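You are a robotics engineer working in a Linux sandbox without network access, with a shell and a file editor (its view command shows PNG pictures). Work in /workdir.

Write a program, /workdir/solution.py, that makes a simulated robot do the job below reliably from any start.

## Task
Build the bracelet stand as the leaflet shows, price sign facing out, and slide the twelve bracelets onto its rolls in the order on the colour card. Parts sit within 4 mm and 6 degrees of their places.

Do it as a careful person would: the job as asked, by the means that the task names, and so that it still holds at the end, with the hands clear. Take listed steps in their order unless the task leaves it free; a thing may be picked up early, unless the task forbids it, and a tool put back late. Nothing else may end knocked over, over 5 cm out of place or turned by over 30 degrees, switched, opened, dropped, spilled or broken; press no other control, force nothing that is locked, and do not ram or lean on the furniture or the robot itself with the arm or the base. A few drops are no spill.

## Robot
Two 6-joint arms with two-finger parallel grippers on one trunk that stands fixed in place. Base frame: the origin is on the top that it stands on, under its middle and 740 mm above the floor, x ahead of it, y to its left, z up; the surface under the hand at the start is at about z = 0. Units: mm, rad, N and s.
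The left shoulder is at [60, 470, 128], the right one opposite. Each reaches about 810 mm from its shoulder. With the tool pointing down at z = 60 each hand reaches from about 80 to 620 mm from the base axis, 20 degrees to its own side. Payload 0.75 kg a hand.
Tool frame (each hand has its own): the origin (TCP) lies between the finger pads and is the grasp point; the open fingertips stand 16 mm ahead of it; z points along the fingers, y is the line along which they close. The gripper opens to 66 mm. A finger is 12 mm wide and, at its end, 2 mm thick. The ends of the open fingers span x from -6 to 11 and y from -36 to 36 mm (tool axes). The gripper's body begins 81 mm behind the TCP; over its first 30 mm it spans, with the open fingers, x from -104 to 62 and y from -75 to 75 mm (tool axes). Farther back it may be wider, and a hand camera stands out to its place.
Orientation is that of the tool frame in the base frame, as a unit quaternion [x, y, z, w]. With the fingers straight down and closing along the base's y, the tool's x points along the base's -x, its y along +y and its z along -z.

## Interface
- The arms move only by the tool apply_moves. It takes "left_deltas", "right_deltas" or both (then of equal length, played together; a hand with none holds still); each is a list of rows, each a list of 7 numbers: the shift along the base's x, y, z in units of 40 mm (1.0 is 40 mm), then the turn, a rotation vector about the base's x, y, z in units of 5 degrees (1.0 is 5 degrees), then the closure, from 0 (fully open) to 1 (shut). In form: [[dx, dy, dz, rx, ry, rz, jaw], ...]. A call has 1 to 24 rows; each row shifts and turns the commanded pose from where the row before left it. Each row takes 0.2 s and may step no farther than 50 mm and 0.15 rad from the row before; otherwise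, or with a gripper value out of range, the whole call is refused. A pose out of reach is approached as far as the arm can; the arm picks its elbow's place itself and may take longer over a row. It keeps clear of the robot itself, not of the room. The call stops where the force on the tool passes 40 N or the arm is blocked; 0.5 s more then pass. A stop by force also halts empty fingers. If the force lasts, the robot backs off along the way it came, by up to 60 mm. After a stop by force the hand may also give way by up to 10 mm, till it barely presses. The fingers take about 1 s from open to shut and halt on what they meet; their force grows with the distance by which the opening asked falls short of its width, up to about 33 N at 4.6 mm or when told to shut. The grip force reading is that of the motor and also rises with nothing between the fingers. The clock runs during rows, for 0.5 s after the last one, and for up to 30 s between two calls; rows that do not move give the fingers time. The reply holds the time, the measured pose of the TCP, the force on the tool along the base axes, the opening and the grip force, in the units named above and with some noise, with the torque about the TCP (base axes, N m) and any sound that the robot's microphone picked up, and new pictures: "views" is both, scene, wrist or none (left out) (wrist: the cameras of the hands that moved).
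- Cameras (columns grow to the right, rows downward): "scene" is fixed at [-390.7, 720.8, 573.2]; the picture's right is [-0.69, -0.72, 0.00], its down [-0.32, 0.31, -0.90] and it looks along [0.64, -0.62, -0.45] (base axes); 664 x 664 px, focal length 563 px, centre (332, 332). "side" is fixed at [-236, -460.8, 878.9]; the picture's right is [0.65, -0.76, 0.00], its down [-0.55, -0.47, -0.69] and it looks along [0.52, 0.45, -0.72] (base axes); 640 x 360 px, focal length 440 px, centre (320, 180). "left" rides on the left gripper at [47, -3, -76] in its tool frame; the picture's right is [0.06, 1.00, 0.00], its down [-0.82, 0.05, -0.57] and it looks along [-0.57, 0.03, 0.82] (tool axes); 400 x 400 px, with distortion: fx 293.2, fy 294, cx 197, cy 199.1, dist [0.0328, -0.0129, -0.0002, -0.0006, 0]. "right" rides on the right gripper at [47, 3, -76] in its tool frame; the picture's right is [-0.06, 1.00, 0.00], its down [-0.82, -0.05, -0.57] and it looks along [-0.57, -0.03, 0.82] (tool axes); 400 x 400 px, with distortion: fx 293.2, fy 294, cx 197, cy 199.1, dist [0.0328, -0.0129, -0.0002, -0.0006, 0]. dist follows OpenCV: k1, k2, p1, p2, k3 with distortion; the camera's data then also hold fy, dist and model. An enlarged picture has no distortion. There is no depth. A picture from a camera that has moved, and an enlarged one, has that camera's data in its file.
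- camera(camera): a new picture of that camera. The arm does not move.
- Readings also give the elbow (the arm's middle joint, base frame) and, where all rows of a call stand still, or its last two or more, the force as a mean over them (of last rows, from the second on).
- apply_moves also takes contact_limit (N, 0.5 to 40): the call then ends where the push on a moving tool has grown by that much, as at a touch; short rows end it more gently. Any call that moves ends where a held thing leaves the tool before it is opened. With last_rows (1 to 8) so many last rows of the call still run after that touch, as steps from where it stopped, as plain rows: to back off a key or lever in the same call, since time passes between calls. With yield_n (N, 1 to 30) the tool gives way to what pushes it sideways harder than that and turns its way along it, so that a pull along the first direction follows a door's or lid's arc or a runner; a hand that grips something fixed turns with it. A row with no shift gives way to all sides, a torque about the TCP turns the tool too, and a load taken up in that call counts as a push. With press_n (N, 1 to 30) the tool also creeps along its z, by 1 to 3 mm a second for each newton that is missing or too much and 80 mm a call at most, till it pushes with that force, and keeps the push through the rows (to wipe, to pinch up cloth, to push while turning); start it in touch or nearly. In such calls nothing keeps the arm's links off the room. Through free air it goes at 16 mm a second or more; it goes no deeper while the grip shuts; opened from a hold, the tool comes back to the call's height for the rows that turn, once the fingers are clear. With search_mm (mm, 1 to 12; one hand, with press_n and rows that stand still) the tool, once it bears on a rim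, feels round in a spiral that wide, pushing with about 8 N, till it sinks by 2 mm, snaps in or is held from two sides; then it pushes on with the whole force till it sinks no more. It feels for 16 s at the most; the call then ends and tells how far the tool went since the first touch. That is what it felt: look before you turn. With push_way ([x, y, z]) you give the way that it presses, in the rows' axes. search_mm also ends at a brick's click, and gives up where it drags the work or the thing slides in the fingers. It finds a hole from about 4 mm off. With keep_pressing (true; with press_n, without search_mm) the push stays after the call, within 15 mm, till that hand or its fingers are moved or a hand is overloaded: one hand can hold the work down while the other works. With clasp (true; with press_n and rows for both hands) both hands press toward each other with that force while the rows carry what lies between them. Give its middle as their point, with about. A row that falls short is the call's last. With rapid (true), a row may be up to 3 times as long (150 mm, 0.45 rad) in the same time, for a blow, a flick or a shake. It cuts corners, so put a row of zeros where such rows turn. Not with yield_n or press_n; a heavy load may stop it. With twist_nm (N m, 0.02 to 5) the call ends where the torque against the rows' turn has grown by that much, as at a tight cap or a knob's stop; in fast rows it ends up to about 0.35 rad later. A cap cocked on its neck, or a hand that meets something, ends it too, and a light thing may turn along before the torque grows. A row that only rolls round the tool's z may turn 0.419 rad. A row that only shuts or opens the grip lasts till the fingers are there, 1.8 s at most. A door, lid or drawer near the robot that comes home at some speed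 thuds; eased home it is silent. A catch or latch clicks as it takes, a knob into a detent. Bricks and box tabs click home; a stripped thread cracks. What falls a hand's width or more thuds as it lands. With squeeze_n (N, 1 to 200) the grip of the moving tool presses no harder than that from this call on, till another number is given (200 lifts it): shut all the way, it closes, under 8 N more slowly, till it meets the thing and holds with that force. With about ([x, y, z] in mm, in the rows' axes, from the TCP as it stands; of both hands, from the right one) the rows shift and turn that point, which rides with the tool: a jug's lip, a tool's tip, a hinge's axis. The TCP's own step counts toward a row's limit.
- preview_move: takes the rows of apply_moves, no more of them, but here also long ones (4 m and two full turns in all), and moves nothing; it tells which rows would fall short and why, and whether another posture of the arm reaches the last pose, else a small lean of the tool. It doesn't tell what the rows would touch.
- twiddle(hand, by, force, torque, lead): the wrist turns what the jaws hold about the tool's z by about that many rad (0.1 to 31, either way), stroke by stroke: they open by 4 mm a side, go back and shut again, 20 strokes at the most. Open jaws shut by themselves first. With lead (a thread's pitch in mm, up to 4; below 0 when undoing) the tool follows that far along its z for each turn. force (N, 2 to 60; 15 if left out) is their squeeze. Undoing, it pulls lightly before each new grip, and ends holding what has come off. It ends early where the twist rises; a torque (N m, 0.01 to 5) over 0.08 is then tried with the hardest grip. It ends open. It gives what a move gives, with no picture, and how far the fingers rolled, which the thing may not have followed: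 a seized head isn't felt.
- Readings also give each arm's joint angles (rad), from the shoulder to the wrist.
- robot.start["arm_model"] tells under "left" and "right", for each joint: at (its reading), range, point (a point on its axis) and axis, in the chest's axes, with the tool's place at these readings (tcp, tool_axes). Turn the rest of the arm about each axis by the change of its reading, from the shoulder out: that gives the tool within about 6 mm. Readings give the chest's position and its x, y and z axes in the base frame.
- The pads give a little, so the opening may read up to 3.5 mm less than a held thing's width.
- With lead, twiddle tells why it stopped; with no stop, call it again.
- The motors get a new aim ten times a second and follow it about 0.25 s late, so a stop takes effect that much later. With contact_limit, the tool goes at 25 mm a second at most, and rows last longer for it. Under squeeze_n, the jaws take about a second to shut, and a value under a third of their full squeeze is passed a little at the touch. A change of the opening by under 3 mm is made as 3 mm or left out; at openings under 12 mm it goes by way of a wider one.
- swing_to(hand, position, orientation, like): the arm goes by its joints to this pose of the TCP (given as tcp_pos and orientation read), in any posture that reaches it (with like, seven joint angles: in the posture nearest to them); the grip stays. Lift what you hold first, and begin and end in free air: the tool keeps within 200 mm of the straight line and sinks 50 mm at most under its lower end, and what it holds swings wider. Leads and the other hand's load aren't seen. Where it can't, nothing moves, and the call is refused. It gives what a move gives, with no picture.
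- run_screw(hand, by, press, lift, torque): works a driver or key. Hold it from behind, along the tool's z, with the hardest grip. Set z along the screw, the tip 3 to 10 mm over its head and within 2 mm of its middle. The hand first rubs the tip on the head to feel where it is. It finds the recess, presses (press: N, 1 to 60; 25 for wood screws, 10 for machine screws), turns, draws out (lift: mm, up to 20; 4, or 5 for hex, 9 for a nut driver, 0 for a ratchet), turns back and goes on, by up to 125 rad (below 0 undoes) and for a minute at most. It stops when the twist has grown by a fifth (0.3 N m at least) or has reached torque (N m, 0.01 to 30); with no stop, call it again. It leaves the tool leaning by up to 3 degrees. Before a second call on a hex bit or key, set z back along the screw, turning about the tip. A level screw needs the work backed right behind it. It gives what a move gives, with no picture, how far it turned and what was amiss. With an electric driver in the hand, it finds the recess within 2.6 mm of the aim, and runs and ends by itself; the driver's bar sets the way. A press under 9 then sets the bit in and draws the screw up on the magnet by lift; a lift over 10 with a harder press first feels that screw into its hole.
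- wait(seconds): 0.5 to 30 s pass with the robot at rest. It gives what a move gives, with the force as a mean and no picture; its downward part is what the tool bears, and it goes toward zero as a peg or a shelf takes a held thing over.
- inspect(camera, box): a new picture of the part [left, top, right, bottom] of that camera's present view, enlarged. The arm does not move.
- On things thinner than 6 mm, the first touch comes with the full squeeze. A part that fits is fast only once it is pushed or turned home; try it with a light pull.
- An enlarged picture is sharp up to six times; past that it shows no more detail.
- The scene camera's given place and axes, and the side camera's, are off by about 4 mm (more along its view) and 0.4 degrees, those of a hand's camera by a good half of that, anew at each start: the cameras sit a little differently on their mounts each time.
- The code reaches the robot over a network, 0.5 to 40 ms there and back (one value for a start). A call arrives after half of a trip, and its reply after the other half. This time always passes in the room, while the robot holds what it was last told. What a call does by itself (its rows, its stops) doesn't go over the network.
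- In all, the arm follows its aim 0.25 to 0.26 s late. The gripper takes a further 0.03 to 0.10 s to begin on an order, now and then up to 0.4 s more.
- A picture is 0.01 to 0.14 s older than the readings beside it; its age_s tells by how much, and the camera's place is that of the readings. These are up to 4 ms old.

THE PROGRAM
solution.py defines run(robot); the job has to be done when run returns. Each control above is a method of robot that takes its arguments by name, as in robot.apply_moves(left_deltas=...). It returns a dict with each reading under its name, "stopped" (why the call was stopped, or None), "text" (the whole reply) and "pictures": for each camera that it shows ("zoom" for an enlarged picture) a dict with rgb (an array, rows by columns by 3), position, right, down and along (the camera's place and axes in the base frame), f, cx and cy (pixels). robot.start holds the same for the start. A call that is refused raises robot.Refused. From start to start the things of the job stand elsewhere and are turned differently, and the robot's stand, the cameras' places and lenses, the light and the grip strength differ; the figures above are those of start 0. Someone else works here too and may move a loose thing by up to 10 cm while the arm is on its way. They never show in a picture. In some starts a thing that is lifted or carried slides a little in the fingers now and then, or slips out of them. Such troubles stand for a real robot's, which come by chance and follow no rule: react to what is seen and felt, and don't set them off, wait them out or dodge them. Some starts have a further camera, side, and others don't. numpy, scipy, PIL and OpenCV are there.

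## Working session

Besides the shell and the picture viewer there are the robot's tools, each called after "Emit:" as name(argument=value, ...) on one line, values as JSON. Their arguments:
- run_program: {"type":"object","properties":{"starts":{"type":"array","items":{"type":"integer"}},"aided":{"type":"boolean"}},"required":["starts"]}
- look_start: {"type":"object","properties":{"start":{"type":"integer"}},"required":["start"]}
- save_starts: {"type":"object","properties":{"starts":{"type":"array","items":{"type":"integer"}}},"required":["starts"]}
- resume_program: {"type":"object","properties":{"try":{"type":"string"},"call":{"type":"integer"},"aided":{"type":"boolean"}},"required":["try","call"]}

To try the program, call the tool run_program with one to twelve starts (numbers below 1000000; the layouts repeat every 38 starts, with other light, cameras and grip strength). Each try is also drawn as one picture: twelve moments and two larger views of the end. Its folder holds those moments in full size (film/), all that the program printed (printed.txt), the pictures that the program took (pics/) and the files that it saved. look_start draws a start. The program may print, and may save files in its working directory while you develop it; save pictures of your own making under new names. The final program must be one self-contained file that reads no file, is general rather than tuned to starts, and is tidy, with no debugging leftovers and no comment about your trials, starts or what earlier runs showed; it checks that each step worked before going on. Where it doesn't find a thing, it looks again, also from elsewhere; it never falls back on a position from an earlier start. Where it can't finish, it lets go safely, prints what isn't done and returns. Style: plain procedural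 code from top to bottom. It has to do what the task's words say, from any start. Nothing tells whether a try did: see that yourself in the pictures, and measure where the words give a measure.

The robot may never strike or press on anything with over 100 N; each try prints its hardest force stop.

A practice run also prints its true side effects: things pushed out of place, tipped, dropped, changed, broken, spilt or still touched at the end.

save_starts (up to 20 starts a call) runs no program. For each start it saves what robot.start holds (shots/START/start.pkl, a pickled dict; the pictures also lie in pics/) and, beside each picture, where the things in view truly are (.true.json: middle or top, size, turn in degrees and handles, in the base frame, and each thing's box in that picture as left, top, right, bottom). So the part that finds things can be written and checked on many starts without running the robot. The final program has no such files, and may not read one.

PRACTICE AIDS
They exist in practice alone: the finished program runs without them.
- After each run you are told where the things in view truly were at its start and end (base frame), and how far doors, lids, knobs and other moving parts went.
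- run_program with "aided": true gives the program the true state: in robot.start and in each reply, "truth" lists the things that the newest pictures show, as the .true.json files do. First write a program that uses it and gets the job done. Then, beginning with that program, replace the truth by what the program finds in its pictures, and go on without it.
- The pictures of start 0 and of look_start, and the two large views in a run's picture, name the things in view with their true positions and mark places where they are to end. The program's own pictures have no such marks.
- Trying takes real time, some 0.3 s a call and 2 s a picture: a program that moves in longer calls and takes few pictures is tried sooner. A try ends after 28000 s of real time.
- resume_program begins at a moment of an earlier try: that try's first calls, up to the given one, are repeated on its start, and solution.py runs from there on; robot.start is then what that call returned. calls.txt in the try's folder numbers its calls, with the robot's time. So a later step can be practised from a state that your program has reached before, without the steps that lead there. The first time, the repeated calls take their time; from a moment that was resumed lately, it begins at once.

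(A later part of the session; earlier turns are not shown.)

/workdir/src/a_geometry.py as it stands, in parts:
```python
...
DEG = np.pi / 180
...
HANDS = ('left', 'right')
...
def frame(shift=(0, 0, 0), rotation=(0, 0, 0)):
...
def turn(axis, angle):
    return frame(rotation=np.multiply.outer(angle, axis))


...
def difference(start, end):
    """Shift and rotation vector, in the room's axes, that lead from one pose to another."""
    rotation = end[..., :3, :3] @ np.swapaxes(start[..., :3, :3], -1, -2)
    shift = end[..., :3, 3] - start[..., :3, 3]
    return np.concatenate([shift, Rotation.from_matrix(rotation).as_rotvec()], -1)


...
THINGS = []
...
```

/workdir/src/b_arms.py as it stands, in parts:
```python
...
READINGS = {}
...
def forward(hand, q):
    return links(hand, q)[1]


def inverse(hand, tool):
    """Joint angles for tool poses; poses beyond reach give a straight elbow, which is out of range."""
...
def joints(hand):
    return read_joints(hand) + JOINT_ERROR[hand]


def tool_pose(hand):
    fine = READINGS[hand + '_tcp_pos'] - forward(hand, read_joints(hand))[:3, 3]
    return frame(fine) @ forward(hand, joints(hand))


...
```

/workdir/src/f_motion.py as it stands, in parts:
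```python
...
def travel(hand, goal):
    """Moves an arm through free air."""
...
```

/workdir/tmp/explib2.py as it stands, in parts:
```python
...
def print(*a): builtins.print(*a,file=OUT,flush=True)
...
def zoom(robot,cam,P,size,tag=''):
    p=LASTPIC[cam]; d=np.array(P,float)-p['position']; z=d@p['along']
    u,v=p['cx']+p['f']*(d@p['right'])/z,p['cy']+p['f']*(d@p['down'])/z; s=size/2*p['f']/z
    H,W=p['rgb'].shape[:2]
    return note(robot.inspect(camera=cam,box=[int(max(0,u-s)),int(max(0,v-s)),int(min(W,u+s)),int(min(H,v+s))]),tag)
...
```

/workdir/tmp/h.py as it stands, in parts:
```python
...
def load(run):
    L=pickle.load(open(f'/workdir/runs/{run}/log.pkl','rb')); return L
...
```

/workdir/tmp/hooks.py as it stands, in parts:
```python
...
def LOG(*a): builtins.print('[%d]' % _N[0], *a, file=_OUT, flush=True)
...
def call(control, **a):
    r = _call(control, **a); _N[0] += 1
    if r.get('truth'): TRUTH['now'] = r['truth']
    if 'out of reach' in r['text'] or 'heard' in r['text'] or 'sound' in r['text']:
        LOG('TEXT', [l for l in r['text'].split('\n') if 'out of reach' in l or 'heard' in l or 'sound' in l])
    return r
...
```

```bash
cd /workdir; cat src/f_motion.py src/g_survey.py src/h_grasp.py; cat tmp/hooks.py tmp/build.py tmp/h.py tmp/e1.py
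```

```text
# ---------------------------------------------------------------- moving

WALL = 690
LIMITS = {'floor': 0, 'wall': WALL}


def call(control, **arguments):
    reply = getattr(ROBOT, control)(**arguments)
    READINGS.update({name: value for name, value in reply.items() if name.startswith(HANDS)})
    for thing in THINGS:
        if thing['hand']:
            thing['pose'] = tool_pose(thing['hand']) @ thing['grip']
    return reply


def held_by(hand):
    return next((thing for thing in THINGS if thing['hand'] == hand), None)


def clearance(hand, q, in_hand, things, mind_other=True):
    """For each row of joint angles, the least distance of the arm from things, table, wall and other arm."""
    centres, radii = arm_balls(hand, q, in_hand)
    room = np.minimum(centres[..., 2] - LIMITS['floor'], LIMITS['wall'] - centres[..., 0]) - radii
    for thing in things:
        near = ((centres - thing['pose'][:3, 3]) ** 2).sum(-1) < (radius_of(thing['kind']) + radii + 30) ** 2
        if near.any():
            room[near] = np.minimum(room[near], distance_to(thing, centres[near]) - np.broadcast_to(radii, near.shape)[near])
    if mind_other:
        theirs, their_radii = present_balls(other(hand))
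        mine, big = radii > 9, their_radii > 9
        apart = cdist(centres[:, mine].reshape(-1, 3), theirs[big]) - their_radii[big]
        room[:, mine] = np.minimum(room[:, mine], apart.min(1).reshape(len(q), -1) - radii[mine] - 15)
    return room.min(1).clip(max=30)


def carried_balls(hand):
    """The gripper's balls and points on what it holds."""
    balls, thing = hand_balls(gap(hand)), held_by(hand)
    for form, centre, half, _ in PARTS[thing['kind']] if thing else ():
        corners = corners_of(form, centre, half)
        points = apply(thing['grip'], np.vstack([corners, (corners + np.roll(corners, 1, 0)) / 2, (corners + centre) / 2]))
        balls = np.vstack([balls, np.c_[points, np.zeros(len(points))]])
    return balls


def leg(hand, start, end, pace=1.0):
    """Joint angles for each row of a move that is straight in the joints and eases in and out."""
    poses = forward(hand, np.linspace(start, end, 21))
    steps = difference(poses[:-1], poses[1:])
    longest = max(norm(steps[:, :3], axis=1).max() / 44, norm(steps[:, 3:], axis=1).max() / 0.13)
    share = np.linspace(0, 1, int(20 * longest * 1.35 / pace) + 2)[1:]
    return start + np.outer(share - 0.35 * np.sin(2 * np.pi * share) / (2 * np.pi), end - start)


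def route(hand, goal, margin=22):
    """A path in joint angles that keeps clear of everything, or None."""
    start, balls, things = joints(hand), carried_balls(hand), all_but(held_by(hand))
    ends = np.array([start, goal])
    tools, tight = forward(hand, ends), clearance(hand, ends, balls, things)

    def is_clear(a, b):
        path = np.vstack([a, leg(hand, a, b, 0.4)])
        away = cdist(forward(hand, path)[:, :3, 3], tools[:, :3, 3])
        return (clearance(hand, path, balls, things) >= np.minimum((tight - 2 + 0.2 * away).min(1), margin)).all()

    def raised(tool, q, rise):
        higher = inverse(hand, frame(rise * Z) @ tool)
        return higher if joint_room(higher) > 0 and np.abs(higher - q).max() < 1.5 else q + (0, -rise / 450, 0, 0, 0, 0)

    if is_clear(start, goal):
        return leg(hand, start, goal)
    for attempt in range(60):
        rises = RANDOM.uniform(0, 220, 2) if attempt > 2 else [60 * (attempt + 1)] * 2
        ways = [raised(tool, q, rise) for tool, q, rise in zip(tools, ends, rises)]
        if attempt > 2:
            ways.insert(1, (ways[0] + ways[1] + HOME[hand] * (attempt % 3)) / (2 + attempt % 3) + RANDOM.normal(0, 0.2, 6))
        stops = [start] + ways + [goal]
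        if (joint_room(np.array(ways)) > -0.05).all() and all(is_clear(a, b) for a, b in zip(stops, stops[1:])):
            return np.vstack([leg(hand, a, b) for a, b in zip(stops, stops[1:])])
    return None


def play(paths, rest=0, **options):
    """Sends the hands along paths of joint angles, counted from where they are read to be."""
    rows = {}
    for hand, path in paths.items():
        poses = forward(hand, np.vstack([read_joints(hand), np.reshape(path, (-1, 6)) - JOINT_ERROR[hand]]))
        steps = difference(poses[:-1], poses[1:]) if len(path) else np.zeros((0, 6))
        steps[:1, :3] += poses[0, :3, 3] - READINGS[hand + '_tcp_pos']
        steps = np.vstack([steps / np.repeat([40, 5 * DEG], 3), np.zeros((max(map(len, paths.values())) + rest - len(path), 6))])
        rows[hand + '_deltas'] = np.c_[steps, np.full(len(steps), JAW[hand])].tolist()
    for first in range(0, len(steps), 24):
        reply = call('apply_moves', **{name: part[first:first + 24] for name, part in rows.items()}, **options)
        if reply['stopped']:
            LOG('stopped:', reply['stopped'])
            return False
    return True


def travel(hand, goal):
    """Moves an arm through free air."""
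    path = route(hand, goal)
    if path is None:
        raise Setback('no free way for the %s arm' % hand)
    if not play({hand: path}):
        raise Setback('the %s arm was stopped on its way' % hand)


def straight(hand, goal, speed=20):
    """Joint angles for each row of a straight move of the tool; speed is in mm a row."""
    start = tool_pose(hand)
    step = difference(start, goal)
    count = int(max(norm(step[:3]) / speed, norm(step[3:]) / 0.06)) + 1
    path = inverse(hand, motion_about(start[:3, 3], np.outer(np.arange(1, count + 1) / count, step)) @ start)
    if joint_room(path).min() < -0.14 or np.abs(np.diff(np.vstack([joints(hand), path]), axis=0)).max() > 1:
        raise Setback('the %s arm cannot reach' % hand)
    return path


def move_straight(hand, goal, speed=20, **options):
    if not play({hand: straight(hand, goal, speed)}, **options):
        raise Setback('the %s hand was stopped' % hand)


def settle(hand, goal, tolerance=0.7, tries=7):
    """Nudges the soft arm until its readings agree with a pose."""
    for _ in range(tries):
        miss = difference(tool_pose(hand), goal)
        LOG('   settle', miss[:3].round(1), (miss[3:] / DEG).round(1))
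        if norm(miss[:3]) < tolerance and norm(miss[3:]) < tolerance * 1.5 * DEG:
            return
        move_straight(hand, goal)


def set_jaw(hand, opening, **options):
    JAW[hand] = float(np.clip(1 - opening / 66, 0, 1))
    play({hand: []}, rest=3, **options)


def look(hand):
    """A picture from a hand's camera, taken when the arm has come to rest."""
    play({hand: []}, rest=1)
    return develop(hand, call('camera', camera=hand)['pictures'][hand])


def look_closer(picture, point, width):
    """An enlarged part of a hand's present view that spans width mm around a point."""
    pixel, depth = project(picture, point)
    half = int(np.clip(width / 2 * picture['f'] / depth, 36, 198))
    left, top = (np.clip(pixel, half, 399 - half) - half).astype(int).tolist()
    reply = call('inspect', camera=picture['hand'], box=[left, top, left + 2 * half, top + 2 * half])
    return dict(develop(picture['hand'], reply['pictures']['zoom']), pose=picture['pose'])


def camera_poses(target, distance, heading, pitch, roll):
    """Poses of a camera that looks at a target; pitch counts down from level, and roll 0 has the sky at the bottom."""
    heading, pitch, roll, distance = np.broadcast_arrays(heading, pitch, roll, distance)
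    return (frame(target) @ turn(Z, heading) @ turn(Y, 90 * DEG + pitch) @ turn(Z, 90 * DEG + roll)
            @ frame(-np.multiply.outer(distance, Z)))


def survey_joints(hand, bearing, out, pitch, height):
    """The posture in which the camera hangs at a height, out from the shoulder, and looks outward and down."""
    heading = bearing * DEG * (1 if hand == 'right' else -1)
    tool = turn(Z, heading) @ turn(Y, (125 + pitch) * DEG)
    place = SHOULDER[hand] * (1, 1, 0) + (out * np.cos(heading), out * np.sin(heading), height)
    return inverse(hand, frame(place) @ tool @ frame(-CAMERA_MOUNT[hand][:3, 3]))


HOME = {hand: survey_joints(hand, 0, 190, 62, 380) for hand in HANDS}


def go_home(hand):
    if np.abs(joints(hand) - HOME[hand]).max() > 0.15:
        travel(hand, HOME[hand])


def viewpoints(hand, target, distances, pitches):
    """Postures, clear of everything, from which the camera has a target in the free half of its view."""
    grid = np.meshgrid(distances, np.arange(0, 360, 20) * DEG, np.array(pitches) * DEG, np.arange(0, 360, 45) * DEG)
    cameras = camera_poses(target, *[axis.ravel() for axis in grid]) @ turn(X, -10 * DEG)
    q = inverse(hand, cameras @ inv(CAMERA_MOUNT[hand]))
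    able = (joint_room(q) > 0.1) & (np.abs(q[:, 3]) < 2)
    q, cameras = q[able], cameras[able]
    clear = clearance(hand, q, carried_balls(hand), all_but(held_by(hand))) > 24 if len(q) else []
    return q[clear], cameras[clear]


# ---------------------------------------------------------------- getting to know the table

# Bearing toward the middle, distance out, pitch and height of the views over the table.
SURVEY = [(68, 250, 72, 350), (48, 170, 72, 350), (20, 170, 72, 350), (-12, 170, 72, 350),
          (-3, 340, 62, 350), (22, 340, 62, 350), (45, 340, 62, 350)]
STOCK = ([('card', None), ('leaflet', None), ('full holder', None)] + [('roll', None), ('rack', None)] * 2
         + [('bracelet', colour) for colour in COLOURS] * 2 + [('sign', None)])


def survey(views):
    """Pictures of the table from both hands, high above everything on it."""
    pictures = []
    for view in views:
        play({hand: leg(hand, joints(hand), survey_joints(hand, *view)) for hand in HANDS}, rest=1)
        pictures += [look(hand) for hand in HANDS]
    play({hand: leg(hand, joints(hand), HOME[hand]) for hand in HANDS})
    return pictures


def base_views(hand, centre, count):
    """Pictures of the base from postures that differ as much as they can."""
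    postures, pictures = viewpoints(hand, centre, (290, 380), (45, 60, 75, 88))[0], []
    chosen = [HOME[hand]]
    for _ in range(min(count, len(postures))):
        chosen.append(postures[cdist(postures, chosen, 'seuclidean', V=[0.3, 0.5, 0.5, 1, 0.5, 3]).min(1).argmax()])
    for q in sorted(chosen[1:], key=lambda q: q[5]):
        if route(hand, q) is not None:
            travel(hand, q)
            pictures.append(look(hand))
    go_home(hand)
    return pictures


def get_bearings():
    """Calibrates cameras and arms, and finds the base. Gives the pictures taken."""
    add_thing('trunk', LYING)
    for hand in HANDS:
        add_thing('foot', frame(SHOULDER[hand] * (1, 1, 0) + 10 * Z) @ LYING)
    play({hand: leg(hand, joints(hand), joints(hand) + (0, -0.2, 0.05, 0, 0, 0)) for hand in HANDS})
    pictures = survey(SURVEY)
    for hand in HANDS:
        own = [picture for picture in pictures if picture['hand'] == hand]
        measure_table_tint(hand, own)
        calibrate_mount(hand, own[:4])
    for picture in pictures:
        picture['pose'] = forward(picture['hand'], picture['joints']) @ CAMERA_MOUNT[picture['hand']]
        picture['free'] = free_pixels(picture)
    pose = calibrate_joints(pictures)
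    LIMITS.update(floor=175, wall=620)
    for hand in HANDS:
        pictures += base_views(hand, pose[:3, 3], 6)
    LIMITS.update(floor=0, wall=WALL)
    add_thing('base', calibrate_joints(pictures))
    return pictures


def take_stock(pictures):
    for kind, colour in STOCK:
        pose = find(kind, pictures, colour)
        LOG('found', kind, colour, None if pose is None else pose[:3, 3].round())
        if pose is not None:
            for part, place in IN_HOLDER.items() if kind == 'full holder' else [(kind, (0, 0, 0))]:
                add_thing(part, pose @ frame(place), colour)


# ---------------------------------------------------------------- choosing a grasp

STAND_OFF = 60
LIFT = 45


def grasp(point, closing, pointing, tilt, depth, width, dislike=0.0):
    """A way to hold a thing: the tool's pose in the thing's frame, tilted about the line of closing."""
    pose = frame(point)
    pose[:3, :3] = np.c_[np.cross(closing, pointing), closing, pointing]
    return {'pose': pose @ turn(Y, tilt * DEG) @ frame((-2.5, 0, -depth)), 'width': width, 'dislike': dislike}


def post_grasps(heights):
    return [grasp(height * Z, Y, -Z, tilt, 4, 22, abs(abs(tilt) - 35) / 40 + rank * 0.3)
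            for rank, height in enumerate(heights) for tilt in (0, 20, -20, 35, -35, 50, -50, 65, -65, 80, -80)]


GRASPS = {
    'short post': post_grasps((18, 5)),
    'tall post': post_grasps((45, 20)),
    'roll': [grasp(2 * Z, Y, -Z, tilt, 4, 42, abs(tilt) / 45) for tilt in range(-45, 46, 15)]
    + [grasp(x * X, (0, np.cos(spin), np.sin(spin)), (0, np.sin(spin), -np.cos(spin)), tilt, 7, 36, 3)
       for x in (-34, 34) for tilt in (-25, 0, 25) for spin in np.arange(8) * 45 * DEG],
    'bracelet': [grasp(3.5 * np.cos(tilt * DEG) * X, Y, -X, tilt, 9, 55, abs(abs(tilt) - 30) / 45 + (tilt < 0) * 0.5)
                 for tilt in range(-90, 91, 15)],
    'sign': [grasp(14 * Z, side * X, -Z, tilt, 11, 60, abs(tilt) / 90) for side in (-1, 1) for tilt in range(-60, 61, 15)]
    + [grasp(12 * Z, side * Y, -Z, tilt, 8, 16, 1) for side in (-1, 1) for tilt in (-45, -20, 0, 20, 45)],
}
# The turns after which a thing looks and fits as before.
QUARTERS = turn(Z, np.arange(4) * 90 * DEG)
SPINS = turn(X, np.arange(24) * 15 * DEG)
SYMMETRY = {'short post': QUARTERS, 'tall post': QUARTERS, 'roll': QUARTERS[::2], 'sign': QUARTERS[:1],
            'bracelet': np.concatenate([SPINS, QUARTERS[2] @ SPINS])}


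def opening_for(width):
    return min(66, width + 20)


def effort(hand, tools, width, carry, things):
    """How awkward it is to grip or let go at tool poses; the load comes or goes along carry."""
    cost = np.full(len(tools), np.inf)
    shares = np.array([0, 0.25, 0.6, 1])[:, None, None]
    empty, loaded = (inverse(hand, ways) for ways in (tools @ frame(-STAND_OFF * shares * Z), frame(shares * carry) @ tools))
    both = np.concatenate([empty, loaded])
    room = joint_room(both).min(0)
    able = (room > 0) & (np.ptp(both, axis=0).max(1) < 1.3)
    if able.any():
        clear = np.minimum(*[clearance(hand, q[:, able].reshape(-1, 6), hand_balls(opening), things, False).reshape(4, -1).min(0)
                             for q, opening in ((empty, opening_for(width)), (loaded, width + 4))])
        q = empty[0, able]
        cost[able] = (np.where(clear > 0.5, 4 / (clear.clip(0.5) + 1), np.inf) + 5 * (0.45 - room[able]).clip(0)
                      + 0.15 * np.abs(q[:, 3]) + 0.1 * np.abs(q[:, 5]))
    return cost


def best_grasp(hand, thing, place, carry):
    """The cheapest way for a hand to take a thing and bring it to a place: its cost and the grasp."""
    turns, best = SYMMETRY[thing['kind']], (np.inf, None)
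    others = all_but(thing, held_by(hand))
    for option in sorted(GRASPS[thing['kind']], key=lambda option: option['dislike']):
        balls = hand_balls(option['width'] + 4)
        if option['dislike'] > best[0] or (distance_to(dict(thing, pose=inv(option['pose'])), balls[:, :3]) < balls[:, 3]).any():
            continue
        taking = effort(hand, thing['pose'] @ turns @ option['pose'], option['width'], LIFT * Z, others)
        cost = option['dislike'] + taking.min()
        if cost < best[0]:
            cost += effort(hand, place @ turns @ option['pose'], option['width'], carry, others).min()
        if cost < best[0]:
            best = cost, dict(option, pose=turns[taking.argmin()] @ option['pose'])
    return best


import builtins, pickle, time, traceback, os
np.set_printoptions(precision=2, suppress=True, linewidth=170)
_OUT = open('out.txt', 'w'); _N = [0, 0]; _T0 = time.time(); TRUTH = {}; _KEEP = []
def LOG(*a): builtins.print('[%d]' % _N[0], *a, file=_OUT, flush=True)
def SHOW(pic, tag, things=None):
    im = pic['rgb'][..., ::-1].clip(0, 255).astype(np.uint8).copy(); eye = pic['pose'][:3, 3]
    for t in (THINGS if things is None else things):
        if t['kind'] in ('trunk', 'foot'): continue
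        P, W = edge_points(t, eye, max(.5, 5 * norm(t['pose'][:3, 3] - eye) / pic['f'])); s = in_sight(pic, P, THINGS)
        for u in project(pic, P[s])[0]: cv2.circle(im, tuple(np.int32(u * 16)), 8, (0, 255, 0), -1, cv2.LINE_AA, 4)
    _N[1] += 1; cv2.imwrite('v%03d_%s.jpg' % (_N[1], tag.replace(' ', '_')), im, [cv2.IMWRITE_JPEG_QUALITY, 88]); LOG('   view', _N[1], tag)
_call = call
def call(control, **a):
    r = _call(control, **a); _N[0] += 1
    if r.get('truth'): TRUTH['now'] = r['truth']
    if 'out of reach' in r['text'] or 'heard' in r['text'] or 'sound' in r['text']:
        LOG('TEXT', [l for l in r['text'].split('\n') if 'out of reach' in l or 'heard' in l or 'sound' in l])
    return r
def truth(name, near=None):
    c = [t for t in TRUTH.get('now', []) if name in t['name']]
    if near is not None: c = sorted(c, key=lambda t: norm(np.array(t['centre']) - near))[:1]
    return [(t['centre'], t['yaw'], t.get('tilt')) for t in c]
def dump(name='state.pkl'):
    pickle.dump(dict(THINGS=THINGS, JOINT_ERROR=JOINT_ERROR, CAMERA_MOUNT=CAMERA_MOUNT, TABLE_TINT=TABLE_TINT, JAW=JAW, READINGS=READINGS, N=_N[0]), open(name, 'wb'))
_run = run
def run(robot):
    try: _run(robot)
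    except Exception: LOG(traceback.format_exc()); builtins.print(traceback.format_exc()[-600:])
    dump(); LOG('real time', round(time.time() - _T0), 'cpu', round(time.process_time()))
"""build.py [final | test file]: assemble solution.py"""
import sys,glob,re
s=''.join(open(f).read() for f in sorted(glob.glob('/workdir/src/*.py')))
if len(sys.argv)>1 and sys.argv[1]=='final':
    s=''.join(l for l in s.splitlines(True) if not re.match(r'\s*(LOG|SHOW|dump)\(',l))
else:
    if len(sys.argv)>1: s+='\n\n'+open(sys.argv[1]).read()
    s+=open('/workdir/tmp/hooks.py').read()
compile(s,'solution.py','exec'); open('/workdir/solution.py','w').write(s); print(len(s.splitlines()),'lines')
import sys,pickle,glob,time,json
sys.path.insert(0,'/workdir/tmp')
from sheet import sheet
LOG=SHOW=lambda *a,**k:None
for _f in sorted(glob.glob('/workdir/src/*.py')): exec(compile(open(_f).read(),_f,'exec'))
np.set_printoptions(precision=2,suppress=True,linewidth=170)
def overlay(pic,things=None,scale=1,col=(0,255,0),crop=None):
    im=cv2.resize(pic['rgb'][...,::-1].clip(0,255).astype(np.uint8),None,fx=scale,fy=scale,interpolation=cv2.INTER_CUBIC)
    eye=pic['pose'][:3,3]
    for t in (THINGS if things is None else things):
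        P,W=edge_points(t,eye,max(.5,3*norm(t['pose'][:3,3]-eye)/pic['f'])); s=in_sight(pic,P,THINGS+[t])
        for u in project(pic,P[s])[0]: cv2.circle(im,tuple(np.int32(((u+.5)*scale-.5)*16)),6,col,-1,cv2.LINE_AA,4)
    return im
def truth_things(T):
    out=[]
    for t in T:
        n=t['name']; c=np.array(t['centre'],float); M=frame(c)@turn(Z,t['yaw']*DEG)
        k='base' if 'base' in n else 'short post' if 'short' in n else 'tall post' if 'tall' in n else 'roll' if 'roll' in n else 'bracelet' if 'bracelet' in n else None
        if k=='bracelet' and c[2]<15: M=M@turn(Y,np.pi/2)
        if k: out.append((k,M))
    return out
RUNS=['007_start13']+['008_start%d'%n for n in (0,2,43,9,49,12,17,56)]
def load(run):
    L=pickle.load(open(f'/workdir/runs/{run}/log.pkl','rb')); return L
def pics_of(L,tags=('survey','calib')):
    out=[]
    for e in L:
        if e['tag'] in tags and e.get('pictures'):
            READINGS.update(e)
            for h in HANDS:
                if h in e['pictures']: out.append(dict(develop(h,e['pictures'][h]),tag=e['tag']))
    return out
PC={'red':(0,0,255),'orange':(0,128,255),'yellow':(0,255,255),'green':(0,200,0),'teal':(255,255,0),'purple':(255,0,200),'walnut':(60,40,150),'oak':(60,140,190),'velvet':(150,0,0),'pale':(255,255,255)}
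def paintview(p):
    im=sum(paint(p,k)[...,None]*np.array(c) for k,c in PC.items())
    return (im*p['free'][...,None]+40*~p['free'][...,None]).clip(0,255).astype(np.uint8)
def run(robot):
    global ROBOT
    ROBOT = robot; READINGS.update({k: v for k, v in robot.start.items() if k.startswith(HANDS)})
    pictures = get_bearings(); take_stock(pictures[:14]); dump('s1.pkl')
    base = [t for t in THINGS if t['kind'] == 'base'][0]
    for hand in HANDS:
      for k in range(2):
        c = base['pose'] @ frame((0, (-35, 65)[k], 130))
        R = turn(Z, (-1 if hand == 'left' else 1) * 80 * DEG) @ turn(Y, 135 * DEG)
        goal = frame(c[:3, 3]) @ R
        travel(hand, inverse(hand, goal)); LOG('arrive', hand)
        settle(hand, goal, 0.3, 8)
        for d in ((2, 0, 0), (0, 0, -20), (0, 2, 0)):
            goal = frame(d) @ goal; LOG('step', d); settle(hand, goal, 0.3, 8)
        for i in range(3):
            call('wait', seconds=1); LOG('wait', difference(tool_pose(hand), goal)[:3], READINGS[hand + '_ft_force'])
      go_home(hand)
```

View /workdir/start0/pics/000_scene.png

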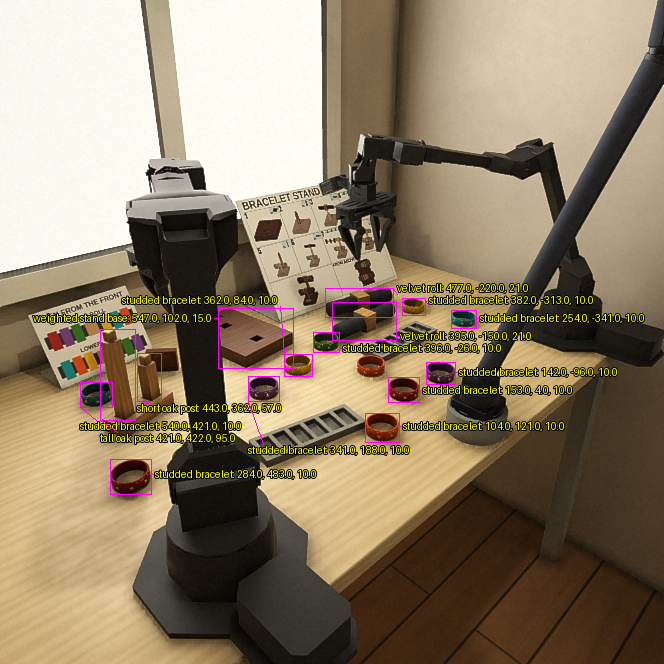

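```bash
cd /workdir; grep -v "find\|found" runs/009_start13/out.txt | head -70; ls runs/009_start13; python3 - <<'E'
import json
d=json.load(open('/workdir/shots/13/pics/000_scene.true.json')) if __import__('os').path.exists('/workdir/shots/13/pics/000_scene.true.json') else None
print(json.dumps(d)[:2500] if d else __import__('os').listdir('/workdir/shots/13'))
E
```

```text
[37] calibrated [3, 1] [ 4.1  0.8 -0.4 -0.9  0.5 -1.8  1.4  1.7 -0.2  0.5 -0.1 -1.1  2.1  1.4 -3.7] 0.42
[74] TEXT ['right hand out of reach, approached as far as the arm can: row 18 (row 18: the arm is stretched; short by 12.0 mm and 0.087 rad)']
[81] calibrated [9, 7] [ 4.5  3.4  0.7 -0.2 -0.1 -0.5  1.4  0.7 -0.3 -0.5 -0.6  0.5  1.9 -1.  -5.2] 0.49
[83] arrive left
[83]    settle [ 1.5 -1.7 -1.2] [ 0.5  0.  -0.1]
[84]    settle [ 2.5 -1.6  4.9] [-0.3 -0.8 -0.2]
[85]    settle [-0.4  0.4  1. ] [-0.2  0.2  0.3]
[86]    settle [0.  0.9 0.9] [-0.1 -0.1 -0. ]
[87]    settle [-0.   1.8  0.1] [0.1 0.  0.2]
[88]    settle [-0.   1.3  0.6] [ 0.  -0.2 -0.1]
[89]    settle [-0.7  0.3  0.7] [-0.1  0.2  0.2]
[90]    settle [-1.2 -0.2  0.7] [-0.  -0.1 -0.2]
[91] step (2, 0, 0)
[91]    settle [ 0.8 -0.9  1.3] [-0.1 -0.3 -0.4]
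[92]    settle [ 2.4 -1.4  2.2] [-0.4 -0.4  0.2]
[93]    settle [ 2.1 -0.2  0.7] [-0.1  0.   0.5]
[94]    settle [ 0.3  0.4 -0.6] [ 0.3  0.1 -0.2]
[95]    settle [ 0.1  0.  -0.7] [ 0.2  0.1 -0.3]
[96]    settle [-0.4 -1.4 -0.5] [-0.4  0.  -0.1]
[97]    settle [-0.4  0.8 -3.1] [0.4 0.4 0.2]
[98]    settle [ 0.   0.4 -2.8] [0.1 0.  0.2]
[99] step (0, 0, -20)
[99]    settle [ -0.3   1.1 -23.4] [0.4 0.2 0.3]
[100]    settle [-0.9 -0.2 -2.8] [0.2 0.6 0.1]
[101]    settle [-1.  -0.6  0.6] [-0.  -0.  -0.3]
[102]    settle [-0.6 -0.6  1.3] [-0.1 -0.2 -0.4]
[103]    settle [-0.1 -0.3  1.6] [-0.1 -0.1 -0.1]
[104]    settle [ 0.6 -0.7  1.9] [-0.2 -0.2 -0.1]
[105]    settle [ 1.4 -0.1  2.1] [-0.3 -0.3  0.2]
[106]    settle [1.9 1.1 1. ] [ 0.1 -0.2  0.5]
[107] step (0, 2, 0)
[107]    settle [1.3 2.7 1. ] [ 0.1 -0.2  0.2]
[108]    settle [-1.2  0.6  1.7] [-0.1  0.  -0.1]
[109]    settle [-1.3 -0.1  1.8] [-0.4  0.1 -0.1]
[110]    settle [-0.9  1.3 -0.1] [ 0.1  0.  -0.1]
[111]    settle [-0.8 -0.2 -1.5] [0.3 0.2 0. ]
[112]    settle [-0.6 -2.2 -0. ] [-0.3 -0.3 -0.6]
[113]    settle [-0.2 -1.1 -0.9] [ 0.1  0.  -0.2]
[114]    settle [ 1.1 -0.5 -0.7] [-0.1 -0.   0.1]
[116] wait [ 0.98 -0.09 -1.21] [-2.4, 1.9, -1.0]
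[117] wait [ 1.08  0.01 -1.61] [-2.5, 1.1, -0.5]
[118] wait [ 0.98  0.11 -1.81] [-1.4, 1.7, -1.0]
[119] arrive left
[119]    settle [0.7 2.1 1. ] [0.5 0.3 0.4]
[120]    settle [0.1 0.6 1.8] [ 0.  -0.   0.1]
[121]    settle [0.8 0.3 2.3] [-0.2 -0.3  0.1]
[122]    settle [ 0.2 -0.5  2.3] [-0.5 -0.5 -0.1]
[123]    settle [-1.6  0.7  0.5] [ 0.   0.1 -0.3]
[124]    settle [-1.5  1.1  0.1] [ 0.2  0.3 -0.1]
[125]    settle [-0.3  0.2  0.6] [-0.1 -0.   0.1]
[126]    settle [-0.2  0.2  0.5] [-0.1 -0.   0.1]
[127] step (2, 0, 0)
[127]    settle [ 1.7 -0.1  0.3] [-0.1 -0.1  0.2]
[128]    settle [ 2.  -0.3  0.4] [-0.1 -0.2  0.1]
[129]    settle [ 1.9 -0.4  0.4] [ 0.  -0.1 -0.1]
[130]    settle [ 1.  -0.3 -0.3] [ 0.   0.  -0.2]
[131]    settle [-1.1  0.2 -3.5] [ 0.2  0.4 -0.2]
[132]    settle [-1.9 -0.5 -4.1] [ 0.3  0.5 -0. ]
[133]    settle [-1.8 -0.9 -3.7] [ 0.2  0.3 -0.3]
[134]    settle [-0.7  0.2 -3.5] [0.1 0.5 0.1]
[135] step (0, 0, -20)
[135]    settle [  0.    0.6 -21.3] [0.  0.1 0.3]
[136]    settle [ 2.1  1.  -0.3] [ 0.2 -0.3  0.7]
[137]    settle [-0.2 -0.8  2.7] [-0.3 -0.4 -0.4]
[138]    settle [-0.3 -0.3  2. ] [-0.1  0.  -0.1]
[139]    settle [ 0.  -0.3  2. ] [-0.1 -0.1 -0.1]
[140]    settle [ 0.2 -0.2  2. ] [-0.  -0.1 -0.1]
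[141]    settle [ 0.2 -0.3  2. ] [-0.1 -0.1 -0.1]
[142]    settle [ 0.5 -0.7  2.5] [-0.2 -0.4 -0.2]
[143] step (0, 2, 0)
calls.txt
film
film.png
out.txt
pics
printed.txt
s1.pkl
solution.py
state.pkl
{"time_s": 0.0, "things": [{"name": "weighted stand base", "centre": [395.0, 100.0, 15.0], "size": [140.0, 210.0, 30.0], "yaw": -90.0, "tilt": 0, "foot_top_z": [0.0, 30.0], "box": [254, 285, 332, 386]}, {"name": "short oak post", "centre": [490.0, 318.0, 57.0], "size": [22.0, 22.0, 102.0], "yaw": -90.0, "tilt": 0, "foot_top_z": [6.0, 108.0], "box": [190, 263, 209, 289]}, {"name": "velvet roll", "centre": [395.0, -150.0, 21.0], "size": [184.0, 42.0, 42.0], "yaw": -90.0, "tilt": 0, "foot_top_z": [0.0, 42.0], "box": [367, 332, 455, 358]}, {"name": "studded bracelet", "centre": [305.0, 530.0, 10.0], "size": [20.0, 55.0, 55.0], "yaw": -124.0, "tilt": 90, "foot_top_z": [0.0, 20.0], "box": [76, 341, 106, 368]}, {"name": "studded bracelet", "centre": [531.0, 469.0, 10.0], "size": [20.0, 55.0, 55.0], "yaw": 72.0, "tilt": 90, "foot_top_z": [0.0, 20.0], "box": [129, 251, 156, 277]}, {"name": "studded bracelet", "centre": [398.0, 253.0, 10.0], "size": [20.0, 55.0, 55.0], "yaw": 109.0, "tilt": 90, "foot_top_z": [0.0, 20.0], "box": [212, 314, 239, 340]}, {"name": "studded bracelet", "centre": [470.0, -13.0, 10.0], "size": [20.0, 55.0, 55.0], "yaw": 94.0, "tilt": 90, "foot_top_z": [0.0, 20.0], "box": [337, 295, 363, 322]}, {"name": "studded bracelet", "centre": [366.0, -321.0, 10.0], "size": [20.0, 55.0, 55.0], "yaw": 137.0, "tilt": 90, "foot_top_z": [0.0, 20.0], "box": [475, 354, 504, 381]}, {"name": "studded bracelet", "centre": [326.0, -25.0, 10.0], "size": [20.0, 55.0, 55.0], "yaw": -150.0, "tilt": 90, "foot_top_z": [0.0, 20.0], "box": [336, 357, 362, 385]}, {"name": "tall oak post", "centre":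 [490.0, 382.0, 95.0], "size": [22.0, 22.0, 177.0], "yaw": -90.0, "tilt": 0, "foot_top_z": [6.0, 183.0], "box": [149, 242, 181, 286]}, {"name": "velvet roll", "centre": [469.0, -202.0, 21.0], "size": [184.0, 42.0, 42.0], "yaw": -80.0, "tilt": 0, "foot_top_z": [0.0, 42.0], "box": [393, 303, 479, 328]}, {"name": "studded bracelet", "centre": [574.0, 276.0, 10.0], "size": [20.0, 55.0, 55.0], "yaw": 102.0, "tilt": 90, "foot_top_z": [0.0, 20.0], "box": [217, 242, 242, 268]}, {"name": "studded bracelet", "centre": [395.0, 344.0, 10.0], "size": [20.0, 55.0, 55.0], "yaw": 59.0, "tilt": 90, "foot_top_z": [0.0, 20.0], "box": [171, 311, 198, 337]}, {"name": "studded bracelet", "centre": [163.0, 216.0, 10.0], "size": [20.0, 55.0, 55.0], "yaw": -73.0, "tilt": 90, "foot_top_z": [0.0, 20.0], "box": [209, 421, 238, 450]}, {"name": "studded bracelet", "centre": [190.0, -288.0, 10.0], "size": [20
```

```bash
cd /workdir; for d in 002_start0 003_start1 004_start1 005_start0; do echo $d; ls runs/$d runs/$d/pics | head -60 | tr '\n' ' '; echo; done; cat runs/009_start13/calls.txt | head -20; cat runs/009_start13/printed.txt | head
```

```text
002_start0
runs/002_start0: calls.txt film film.png pics printed.txt solution.py  runs/002_start0/pics: 000_left.json 000_left.png 000_right.json 000_right.png 000_scene.json 000_scene.png 000_side.json 000_side.png 001_zoom.json 001_zoom.png 002_zoom.json 002_zoom.png 003_zoom.json 003_zoom.png 004_zoom.json 004_zoom.png 005_zoom.json 005_zoom.png 006_zoom.json 006_zoom.png 
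003_start1
runs/003_start1: calls.txt film film.png log.pkl pics printed.txt solution.py  runs/003_start1/pics: 000_left.json 000_left.png 000_right.json 000_right.png 000_scene.json 000_scene.png 000_side.json 000_side.png 042_right.json 042_right.png 043_right.json 043_right.png 044_right.json 044_right.png 045_right.json 045_right.png 047_right.json 047_right.png 048_right.json 048_right.png 049_right.json 049_right.png 051_right.json 051_right.png 052_right.json 052_right.png 053_right.json 053_right.png 055_right.json 055_right.png 056_left.json 056_left.png 058_left.json 058_left.png 059_left.json 059_left.png 060_left.json 060_left.png 062_left.json 062_left.png 063_left.json 063_left.png 065_left.json 065_left.png 066_left.json 066_left.png 067_left.json 067_left.png 070_right.json 070_right.png 
004_start1
runs/004_start1: calls.txt film film.png log.pkl pics printed.txt solution.py  runs/004_start1/pics: 000_left.json 000_left.png 000_right.json 000_right.png 000_scene.json 000_scene.png 000_side.json 000_side.png 006_scene.json 006_scene.png 007_side.json 007_side.png 008_left.json 008_left.png 009_left.json 009_left.png 011_left.json 011_left.png 014_left.json 014_left.png 017_left.json 017_left.png 018_left.json 018_left.png 019_left.json 019_left.png 021_left.json 021_left.png 022_left.json 022_left.png 024_left.json 024_left.png 025_left.json 025_left.png 027_left.json 027_left.png 030_left.json 030_left.png 031_left.json 031_left.png 032_left.json 032_left.png 036_left.json 036_left.png 039_left.json 039_left.png 040_left.json 040_left.png 041_left.json 041_left.png 
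005_start0
runs/005_start0: calls.txt film film.png log.pkl out.txt pics printed.txt solution.py  runs/005_start0/pics: 000_left.json 000_left.png 000_right.json 000_right.png 000_scene.json 000_scene.png 000_side.json 000_side.png 006_scene.json 006_scene.png 007_side.json 007_side.png 008_zoom.json 008_zoom.png 009_zoom.json 009_zoom.png 010_zoom.json 010_zoom.png 011_zoom.json 011_zoom.png 012_zoom.json 012_zoom.png 013_zoom.json 013_zoom.png 014_zoom.json 014_zoom.png 015_zoom.json 015_zoom.png 017_zoom.json 017_zoom.png 020_zoom.json 020_zoom.png 022_zoom.json 022_zoom.png 025_left.json 025_left.png 026_zoom.json 026_zoom.png 027_left.json 027_left.png 029_zoom.json 029_zoom.png 030_left.json 030_left.png 031_zoom.json 031_zoom.png 034_right.json 034_right.png 035_zoom.json 
1 0.9 s apply_moves
2 4.5 s apply_moves
3 5.2 s apply_moves
4 5.2 s camera
5 6.0 s apply_moves
6 6.0 s camera
7 7.5 s apply_moves
8 8.2 s apply_moves
9 8.2 s camera
10 9.0 s apply_moves
11 9.0 s camera
12 10.9 s apply_moves
13 11.7 s apply_moves
14 11.7 s camera
15 12.4 s apply_moves
16 12.4 s camera
17 14.4 s apply_moves
18 15.1 s apply_moves
19 15.1 s camera
20 15.9 s apply_moves
```

```bash
cd /workdir; python3 - <<'E'
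import cv2,glob,numpy as np
fs=sorted(glob.glob('runs/005_start0/pics/*zoom.png'))
ims=[cv2.resize(cv2.imread(f),(256,256)) for f in fs[:16]]
for im,f in zip(ims,fs): cv2.putText(im,f[-12:-9],(4,16),0,.6,(0,255,0),2)
while len(ims)<16: ims.append(ims[0]*0)
cv2.imwrite('tmp/a.png',np.vstack([np.hstack(ims[i:i+4]) for i in range(0,16,4)]))
E
```

```text
(no output)
```

View /workdir/tmp/a.png

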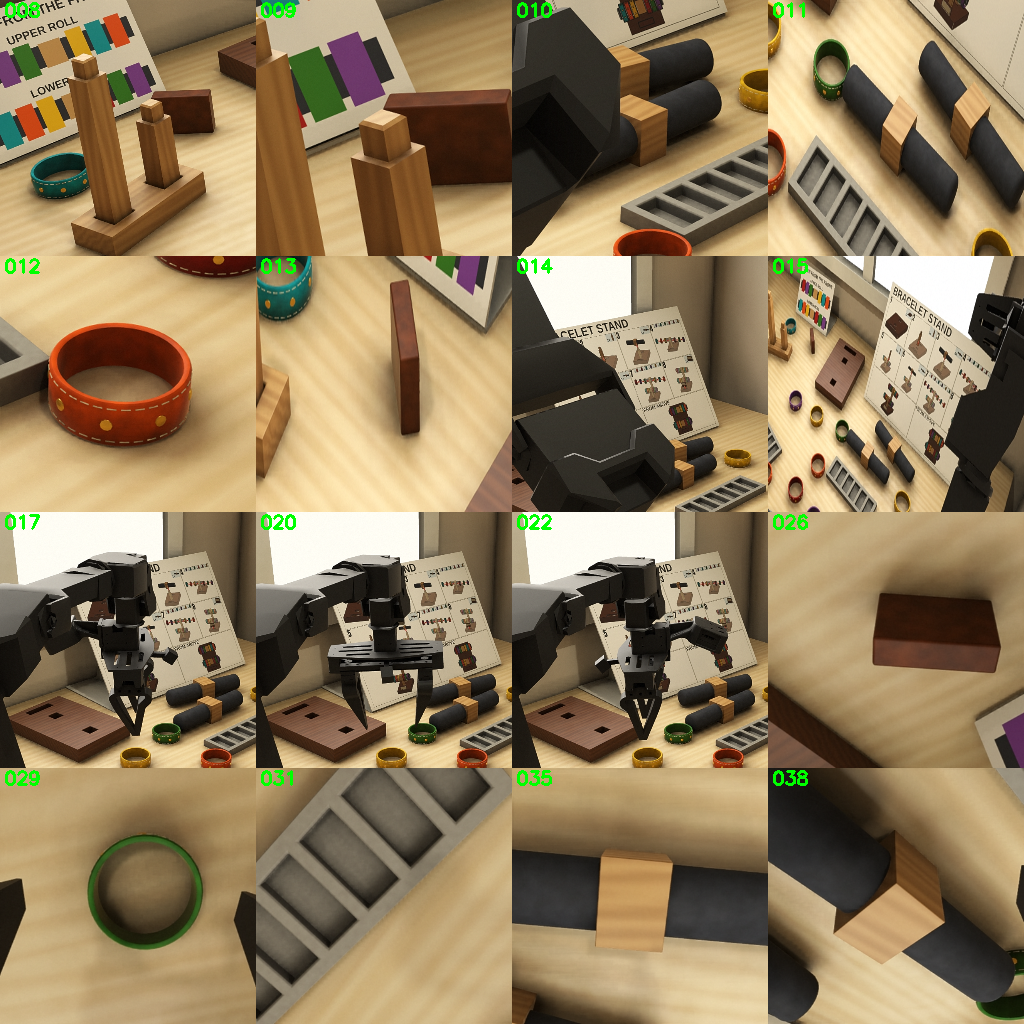

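```bash
cd /workdir; python3 - <<'E'
import cv2,glob,numpy as np
fs=sorted(glob.glob('runs/002_start0/pics/*zoom.png'))+sorted(glob.glob('runs/005_start0/pics/*zoom.png'))[16:]
ims=[cv2.resize(cv2.imread(f),(256,256)) for f in fs[:16]]
for im,f in zip(ims,fs): cv2.putText(im,f[5:8]+' '+f[-12:-9],(4,16),0,.6,(0,255,0),2)
while len(ims)<16: ims.append(ims[0]*0)
cv2.imwrite('tmp/a.png',np.vstack([np.hstack(ims[i:i+4]) for i in range(0,16,4)]))
print(len(fs))
E
```

```text
7
```

View /workdir/tmp/a.png

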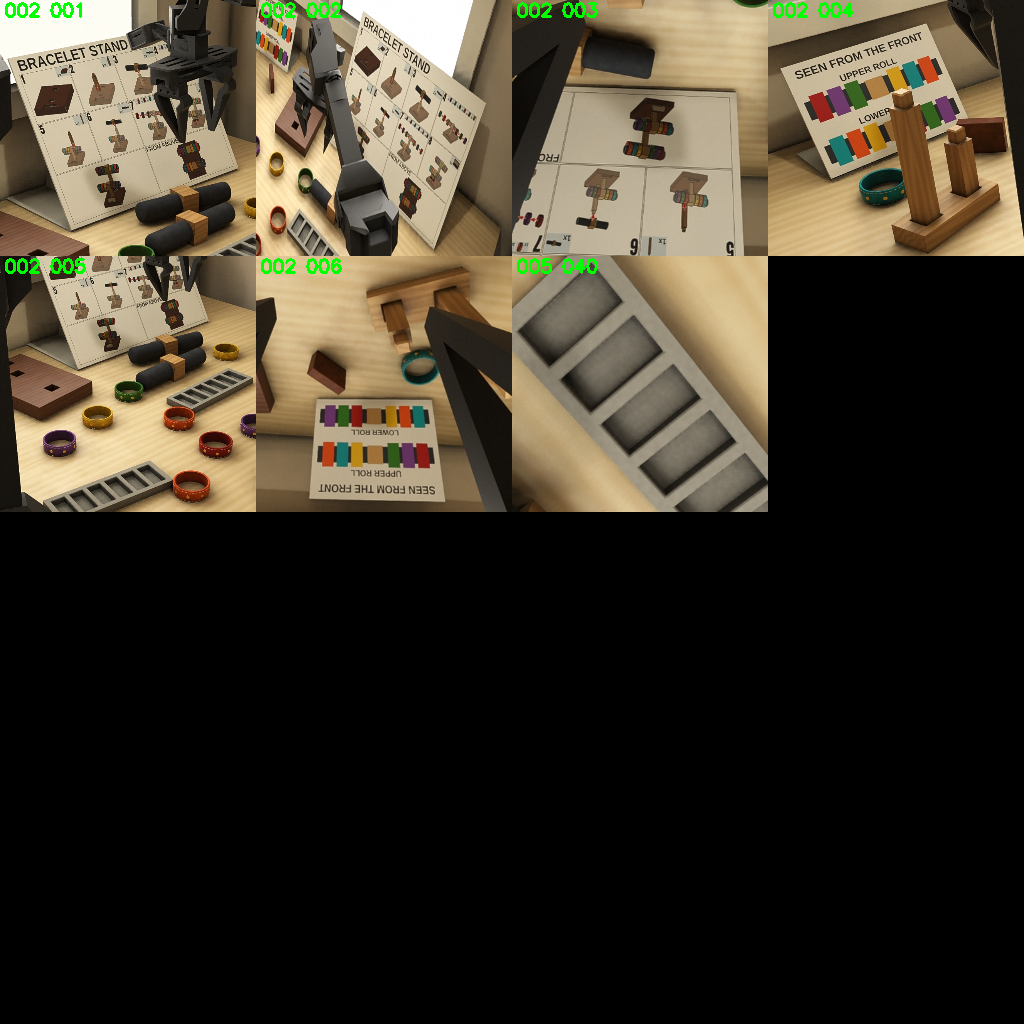

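```bash
cd /workdir; cat >> tmp/hooks.py <<'E'
def restore(path):
    S = pickle.load(open(path, 'rb'))
    THINGS[:] = S['THINGS']; _N[0] = S['N']
    for k, v in S.items():
        if k not in ('THINGS', 'N', 'READINGS'): globals()[k].update(v)
def begin(robot, path=None):
    global ROBOT
    ROBOT = robot; READINGS.update({k: v for k, v in robot.start.items() if k.startswith(HANDS)})
    if path: restore(path)
def kind_of(kind): return [t for t in THINGS if t['kind'] == kind]
E
cat > tmp/e2.py <<'E'
def run(robot):
    begin(robot, '/workdir/runs/009_start13/s1.pkl')
    base = kind_of('base')[0]
    hand = 'left'
    c = base['pose'] @ frame((0, -35, 130))
    goal = frame(c[:3, 3]) @ turn(Z, -80 * DEG) @ turn(Y, 135 * DEG)
    travel(hand, inverse(hand, goal))
    q0 = inverse(hand, goal)
    cur = [q0.copy()]
    def send(qs):
        poses = forward(hand, np.vstack([cur[0], qs])); cur[0] = np.array(qs[-1])
        st = difference(poses[:-1], poses[1:]) / np.repeat([40, 5 * DEG], 3)
        return call('apply_moves', left_deltas=np.c_[st, np.zeros(len(st))].tolist())
    def rep(tag): LOG(tag, difference(goal, tool_pose(hand))[:3].round(1), ((joints(hand) - q0) * 1000).round(), READINGS['left_ft_force'])
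    rep('arrive'); LOG(q0)
    for i in range(4): call('wait', seconds=2); rep('wait')
    rng = np.random.default_rng(1)
    for trial in range(5):
        s = rng.choice([-1, 1], 6)
        send(np.array([q0 + s * 0.04 * k for k in (.5, 1, 1, .66, .33, 0)])); rep('from %s' % s)
        call('wait', seconds=1); rep('  1s')
        call('wait', seconds=3); rep('  4s')
        if trial: 
            amp = np.array([10, 10, 10, 25, 25, 25]) / 1000 * (1, 1, 1, 2, 2)[trial]
            send(np.array([q0 + amp * (-1) ** (k // (1 + trial % 2)) * (1 - k / 20) for k in range(21)])); rep('  dither')
    for j in (0, 1, 2, 4):
        out = []
        for v in list(range(0, 21, 4)) + list(range(16, -21, -4)):
            q = q0.copy(); q[j] += v / 1000; send([q]); out.append((v, round((joints(hand) - q0)[j] * 1000)))
        LOG('joint', j, out)
E
python3 tmp/build.py tmp/e2.py; grep -n "^8[0-3] " runs/009_start13/calls.txt; python3 -c "
import pickle;print(pickle.load(open('/workdir/runs/009_start13/s1.pkl','rb'))['N'])"
```

```text
1071 lines
80:80 110.1 s apply_moves
81:81 110.8 s apply_moves
82:82 128.8 s apply_moves
83:83 129.8 s apply_moves
81
```

Emit:
resume_program(try="009_start13", call=81, aided=true)

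```text
start 13: the program ran to its end; ended at 164 s after 21 calls; force stops 0; side effects: none; picture: runs/010_start13/film.png
truly, at the start (base frame, mm): weighted stand base middle [395.0, 100.0, 15.0], turned -90.0 degrees; short oak post middle [490.0, 318.0, 57.0], turned -90.0 degrees; velvet roll middle [395.0, -150.0, 21.0], turned -90.0 degrees; studded bracelet middle [305.0, 530.0, 10.0], turned -124.0 degrees; studded bracelet middle [531.0, 469.0, 10.0], turned 72.0 degrees; studded bracelet middle [398.0, 253.0, 10.0], turned 109.0 degrees; studded bracelet middle [470.0, -13.0, 10.0], turned 94.0 degrees; studded bracelet middle [366.0, -321.0, 10.0], turned 137.0 degrees; studded bracelet middle [326.0, -25.0, 10.0], turned -150.0 degrees; tall oak post middle [490.0, 382.0, 95.0], turned -90.0 degrees; velvet roll middle [469.0, -202.0, 21.0], turned -80.0 degrees; studded bracelet middle [574.0, 276.0, 10.0], turned 102.0 degrees; studded bracelet middle [395.0, 344.0, 10.0], turned 59.0 degrees; studded bracelet middle [163.0, 216.0, 10.0], turned -73.0 degrees; studded bracelet middle [190.0, -288.0, 10.0], turned 56.0 degrees; studded bracelet middle [182.0, -88.0, 10.0], turned 179.0 degrees
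truly, at the end (base frame, mm): weighted stand base middle [395.0, 100.0, 15.0], turned -90.0 degrees; short oak post middle [490.0, 318.0, 57.0], turned -90.0 degrees; velvet roll middle [395.0, -150.0, 21.0], turned -90.0 degrees; studded bracelet middle [305.0, 530.0, 10.0], turned -124.0 degrees; studded bracelet middle [531.0, 469.0, 10.0], turned 72.0 degrees; studded bracelet middle [398.0, 253.0, 10.0], turned 109.0 degrees; studded bracelet middle [470.0, -13.0, 10.0], turned 94.0 degrees; studded bracelet middle [366.0, -321.0, 10.0], turned 137.0 degrees; studded bracelet middle [326.0, -25.0, 10.0], turned -150.0 degrees; tall oak post middle [490.0, 382.0, 95.0], turned -90.0 degrees; velvet roll middle [469.0, -202.0, 21.0], turned -80.0 degrees; studded bracelet middle [574.0, 276.0, 10.0], turned 102.0 degrees; studded bracelet middle [395.0, 344.0, 10.0], turned 59.0 degrees; studded bracelet middle [163.0, 216.0, 10.0], turned -73.0 degrees; studded bracelet middle [190.0, -288.0, 10.0], turned 56.0 degrees; studded bracelet middle [182.0, -88.0, 10.0], turned 179.0 degrees
^^^^^^^^^^^^^^^^^^^^^^^^^^^^^^^^^^^^^^^^^^^^^^^^^^^^^^
  File "solution.py", line 1013, in send
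    return call('apply_moves', left_deltas=np.c_[st, np.zeros(len(st))].tolist())
  File "solution.py", line 1046, in call
    r = _call(control, **a); _N[0] += 1
  File "solution.py", line 681, in call
    reply = getattr(ROBOT, control)(**arguments)
           ~~~~~~~~~~~~^^
Refused: row 3 steps farther than a row can; nothing moved
```

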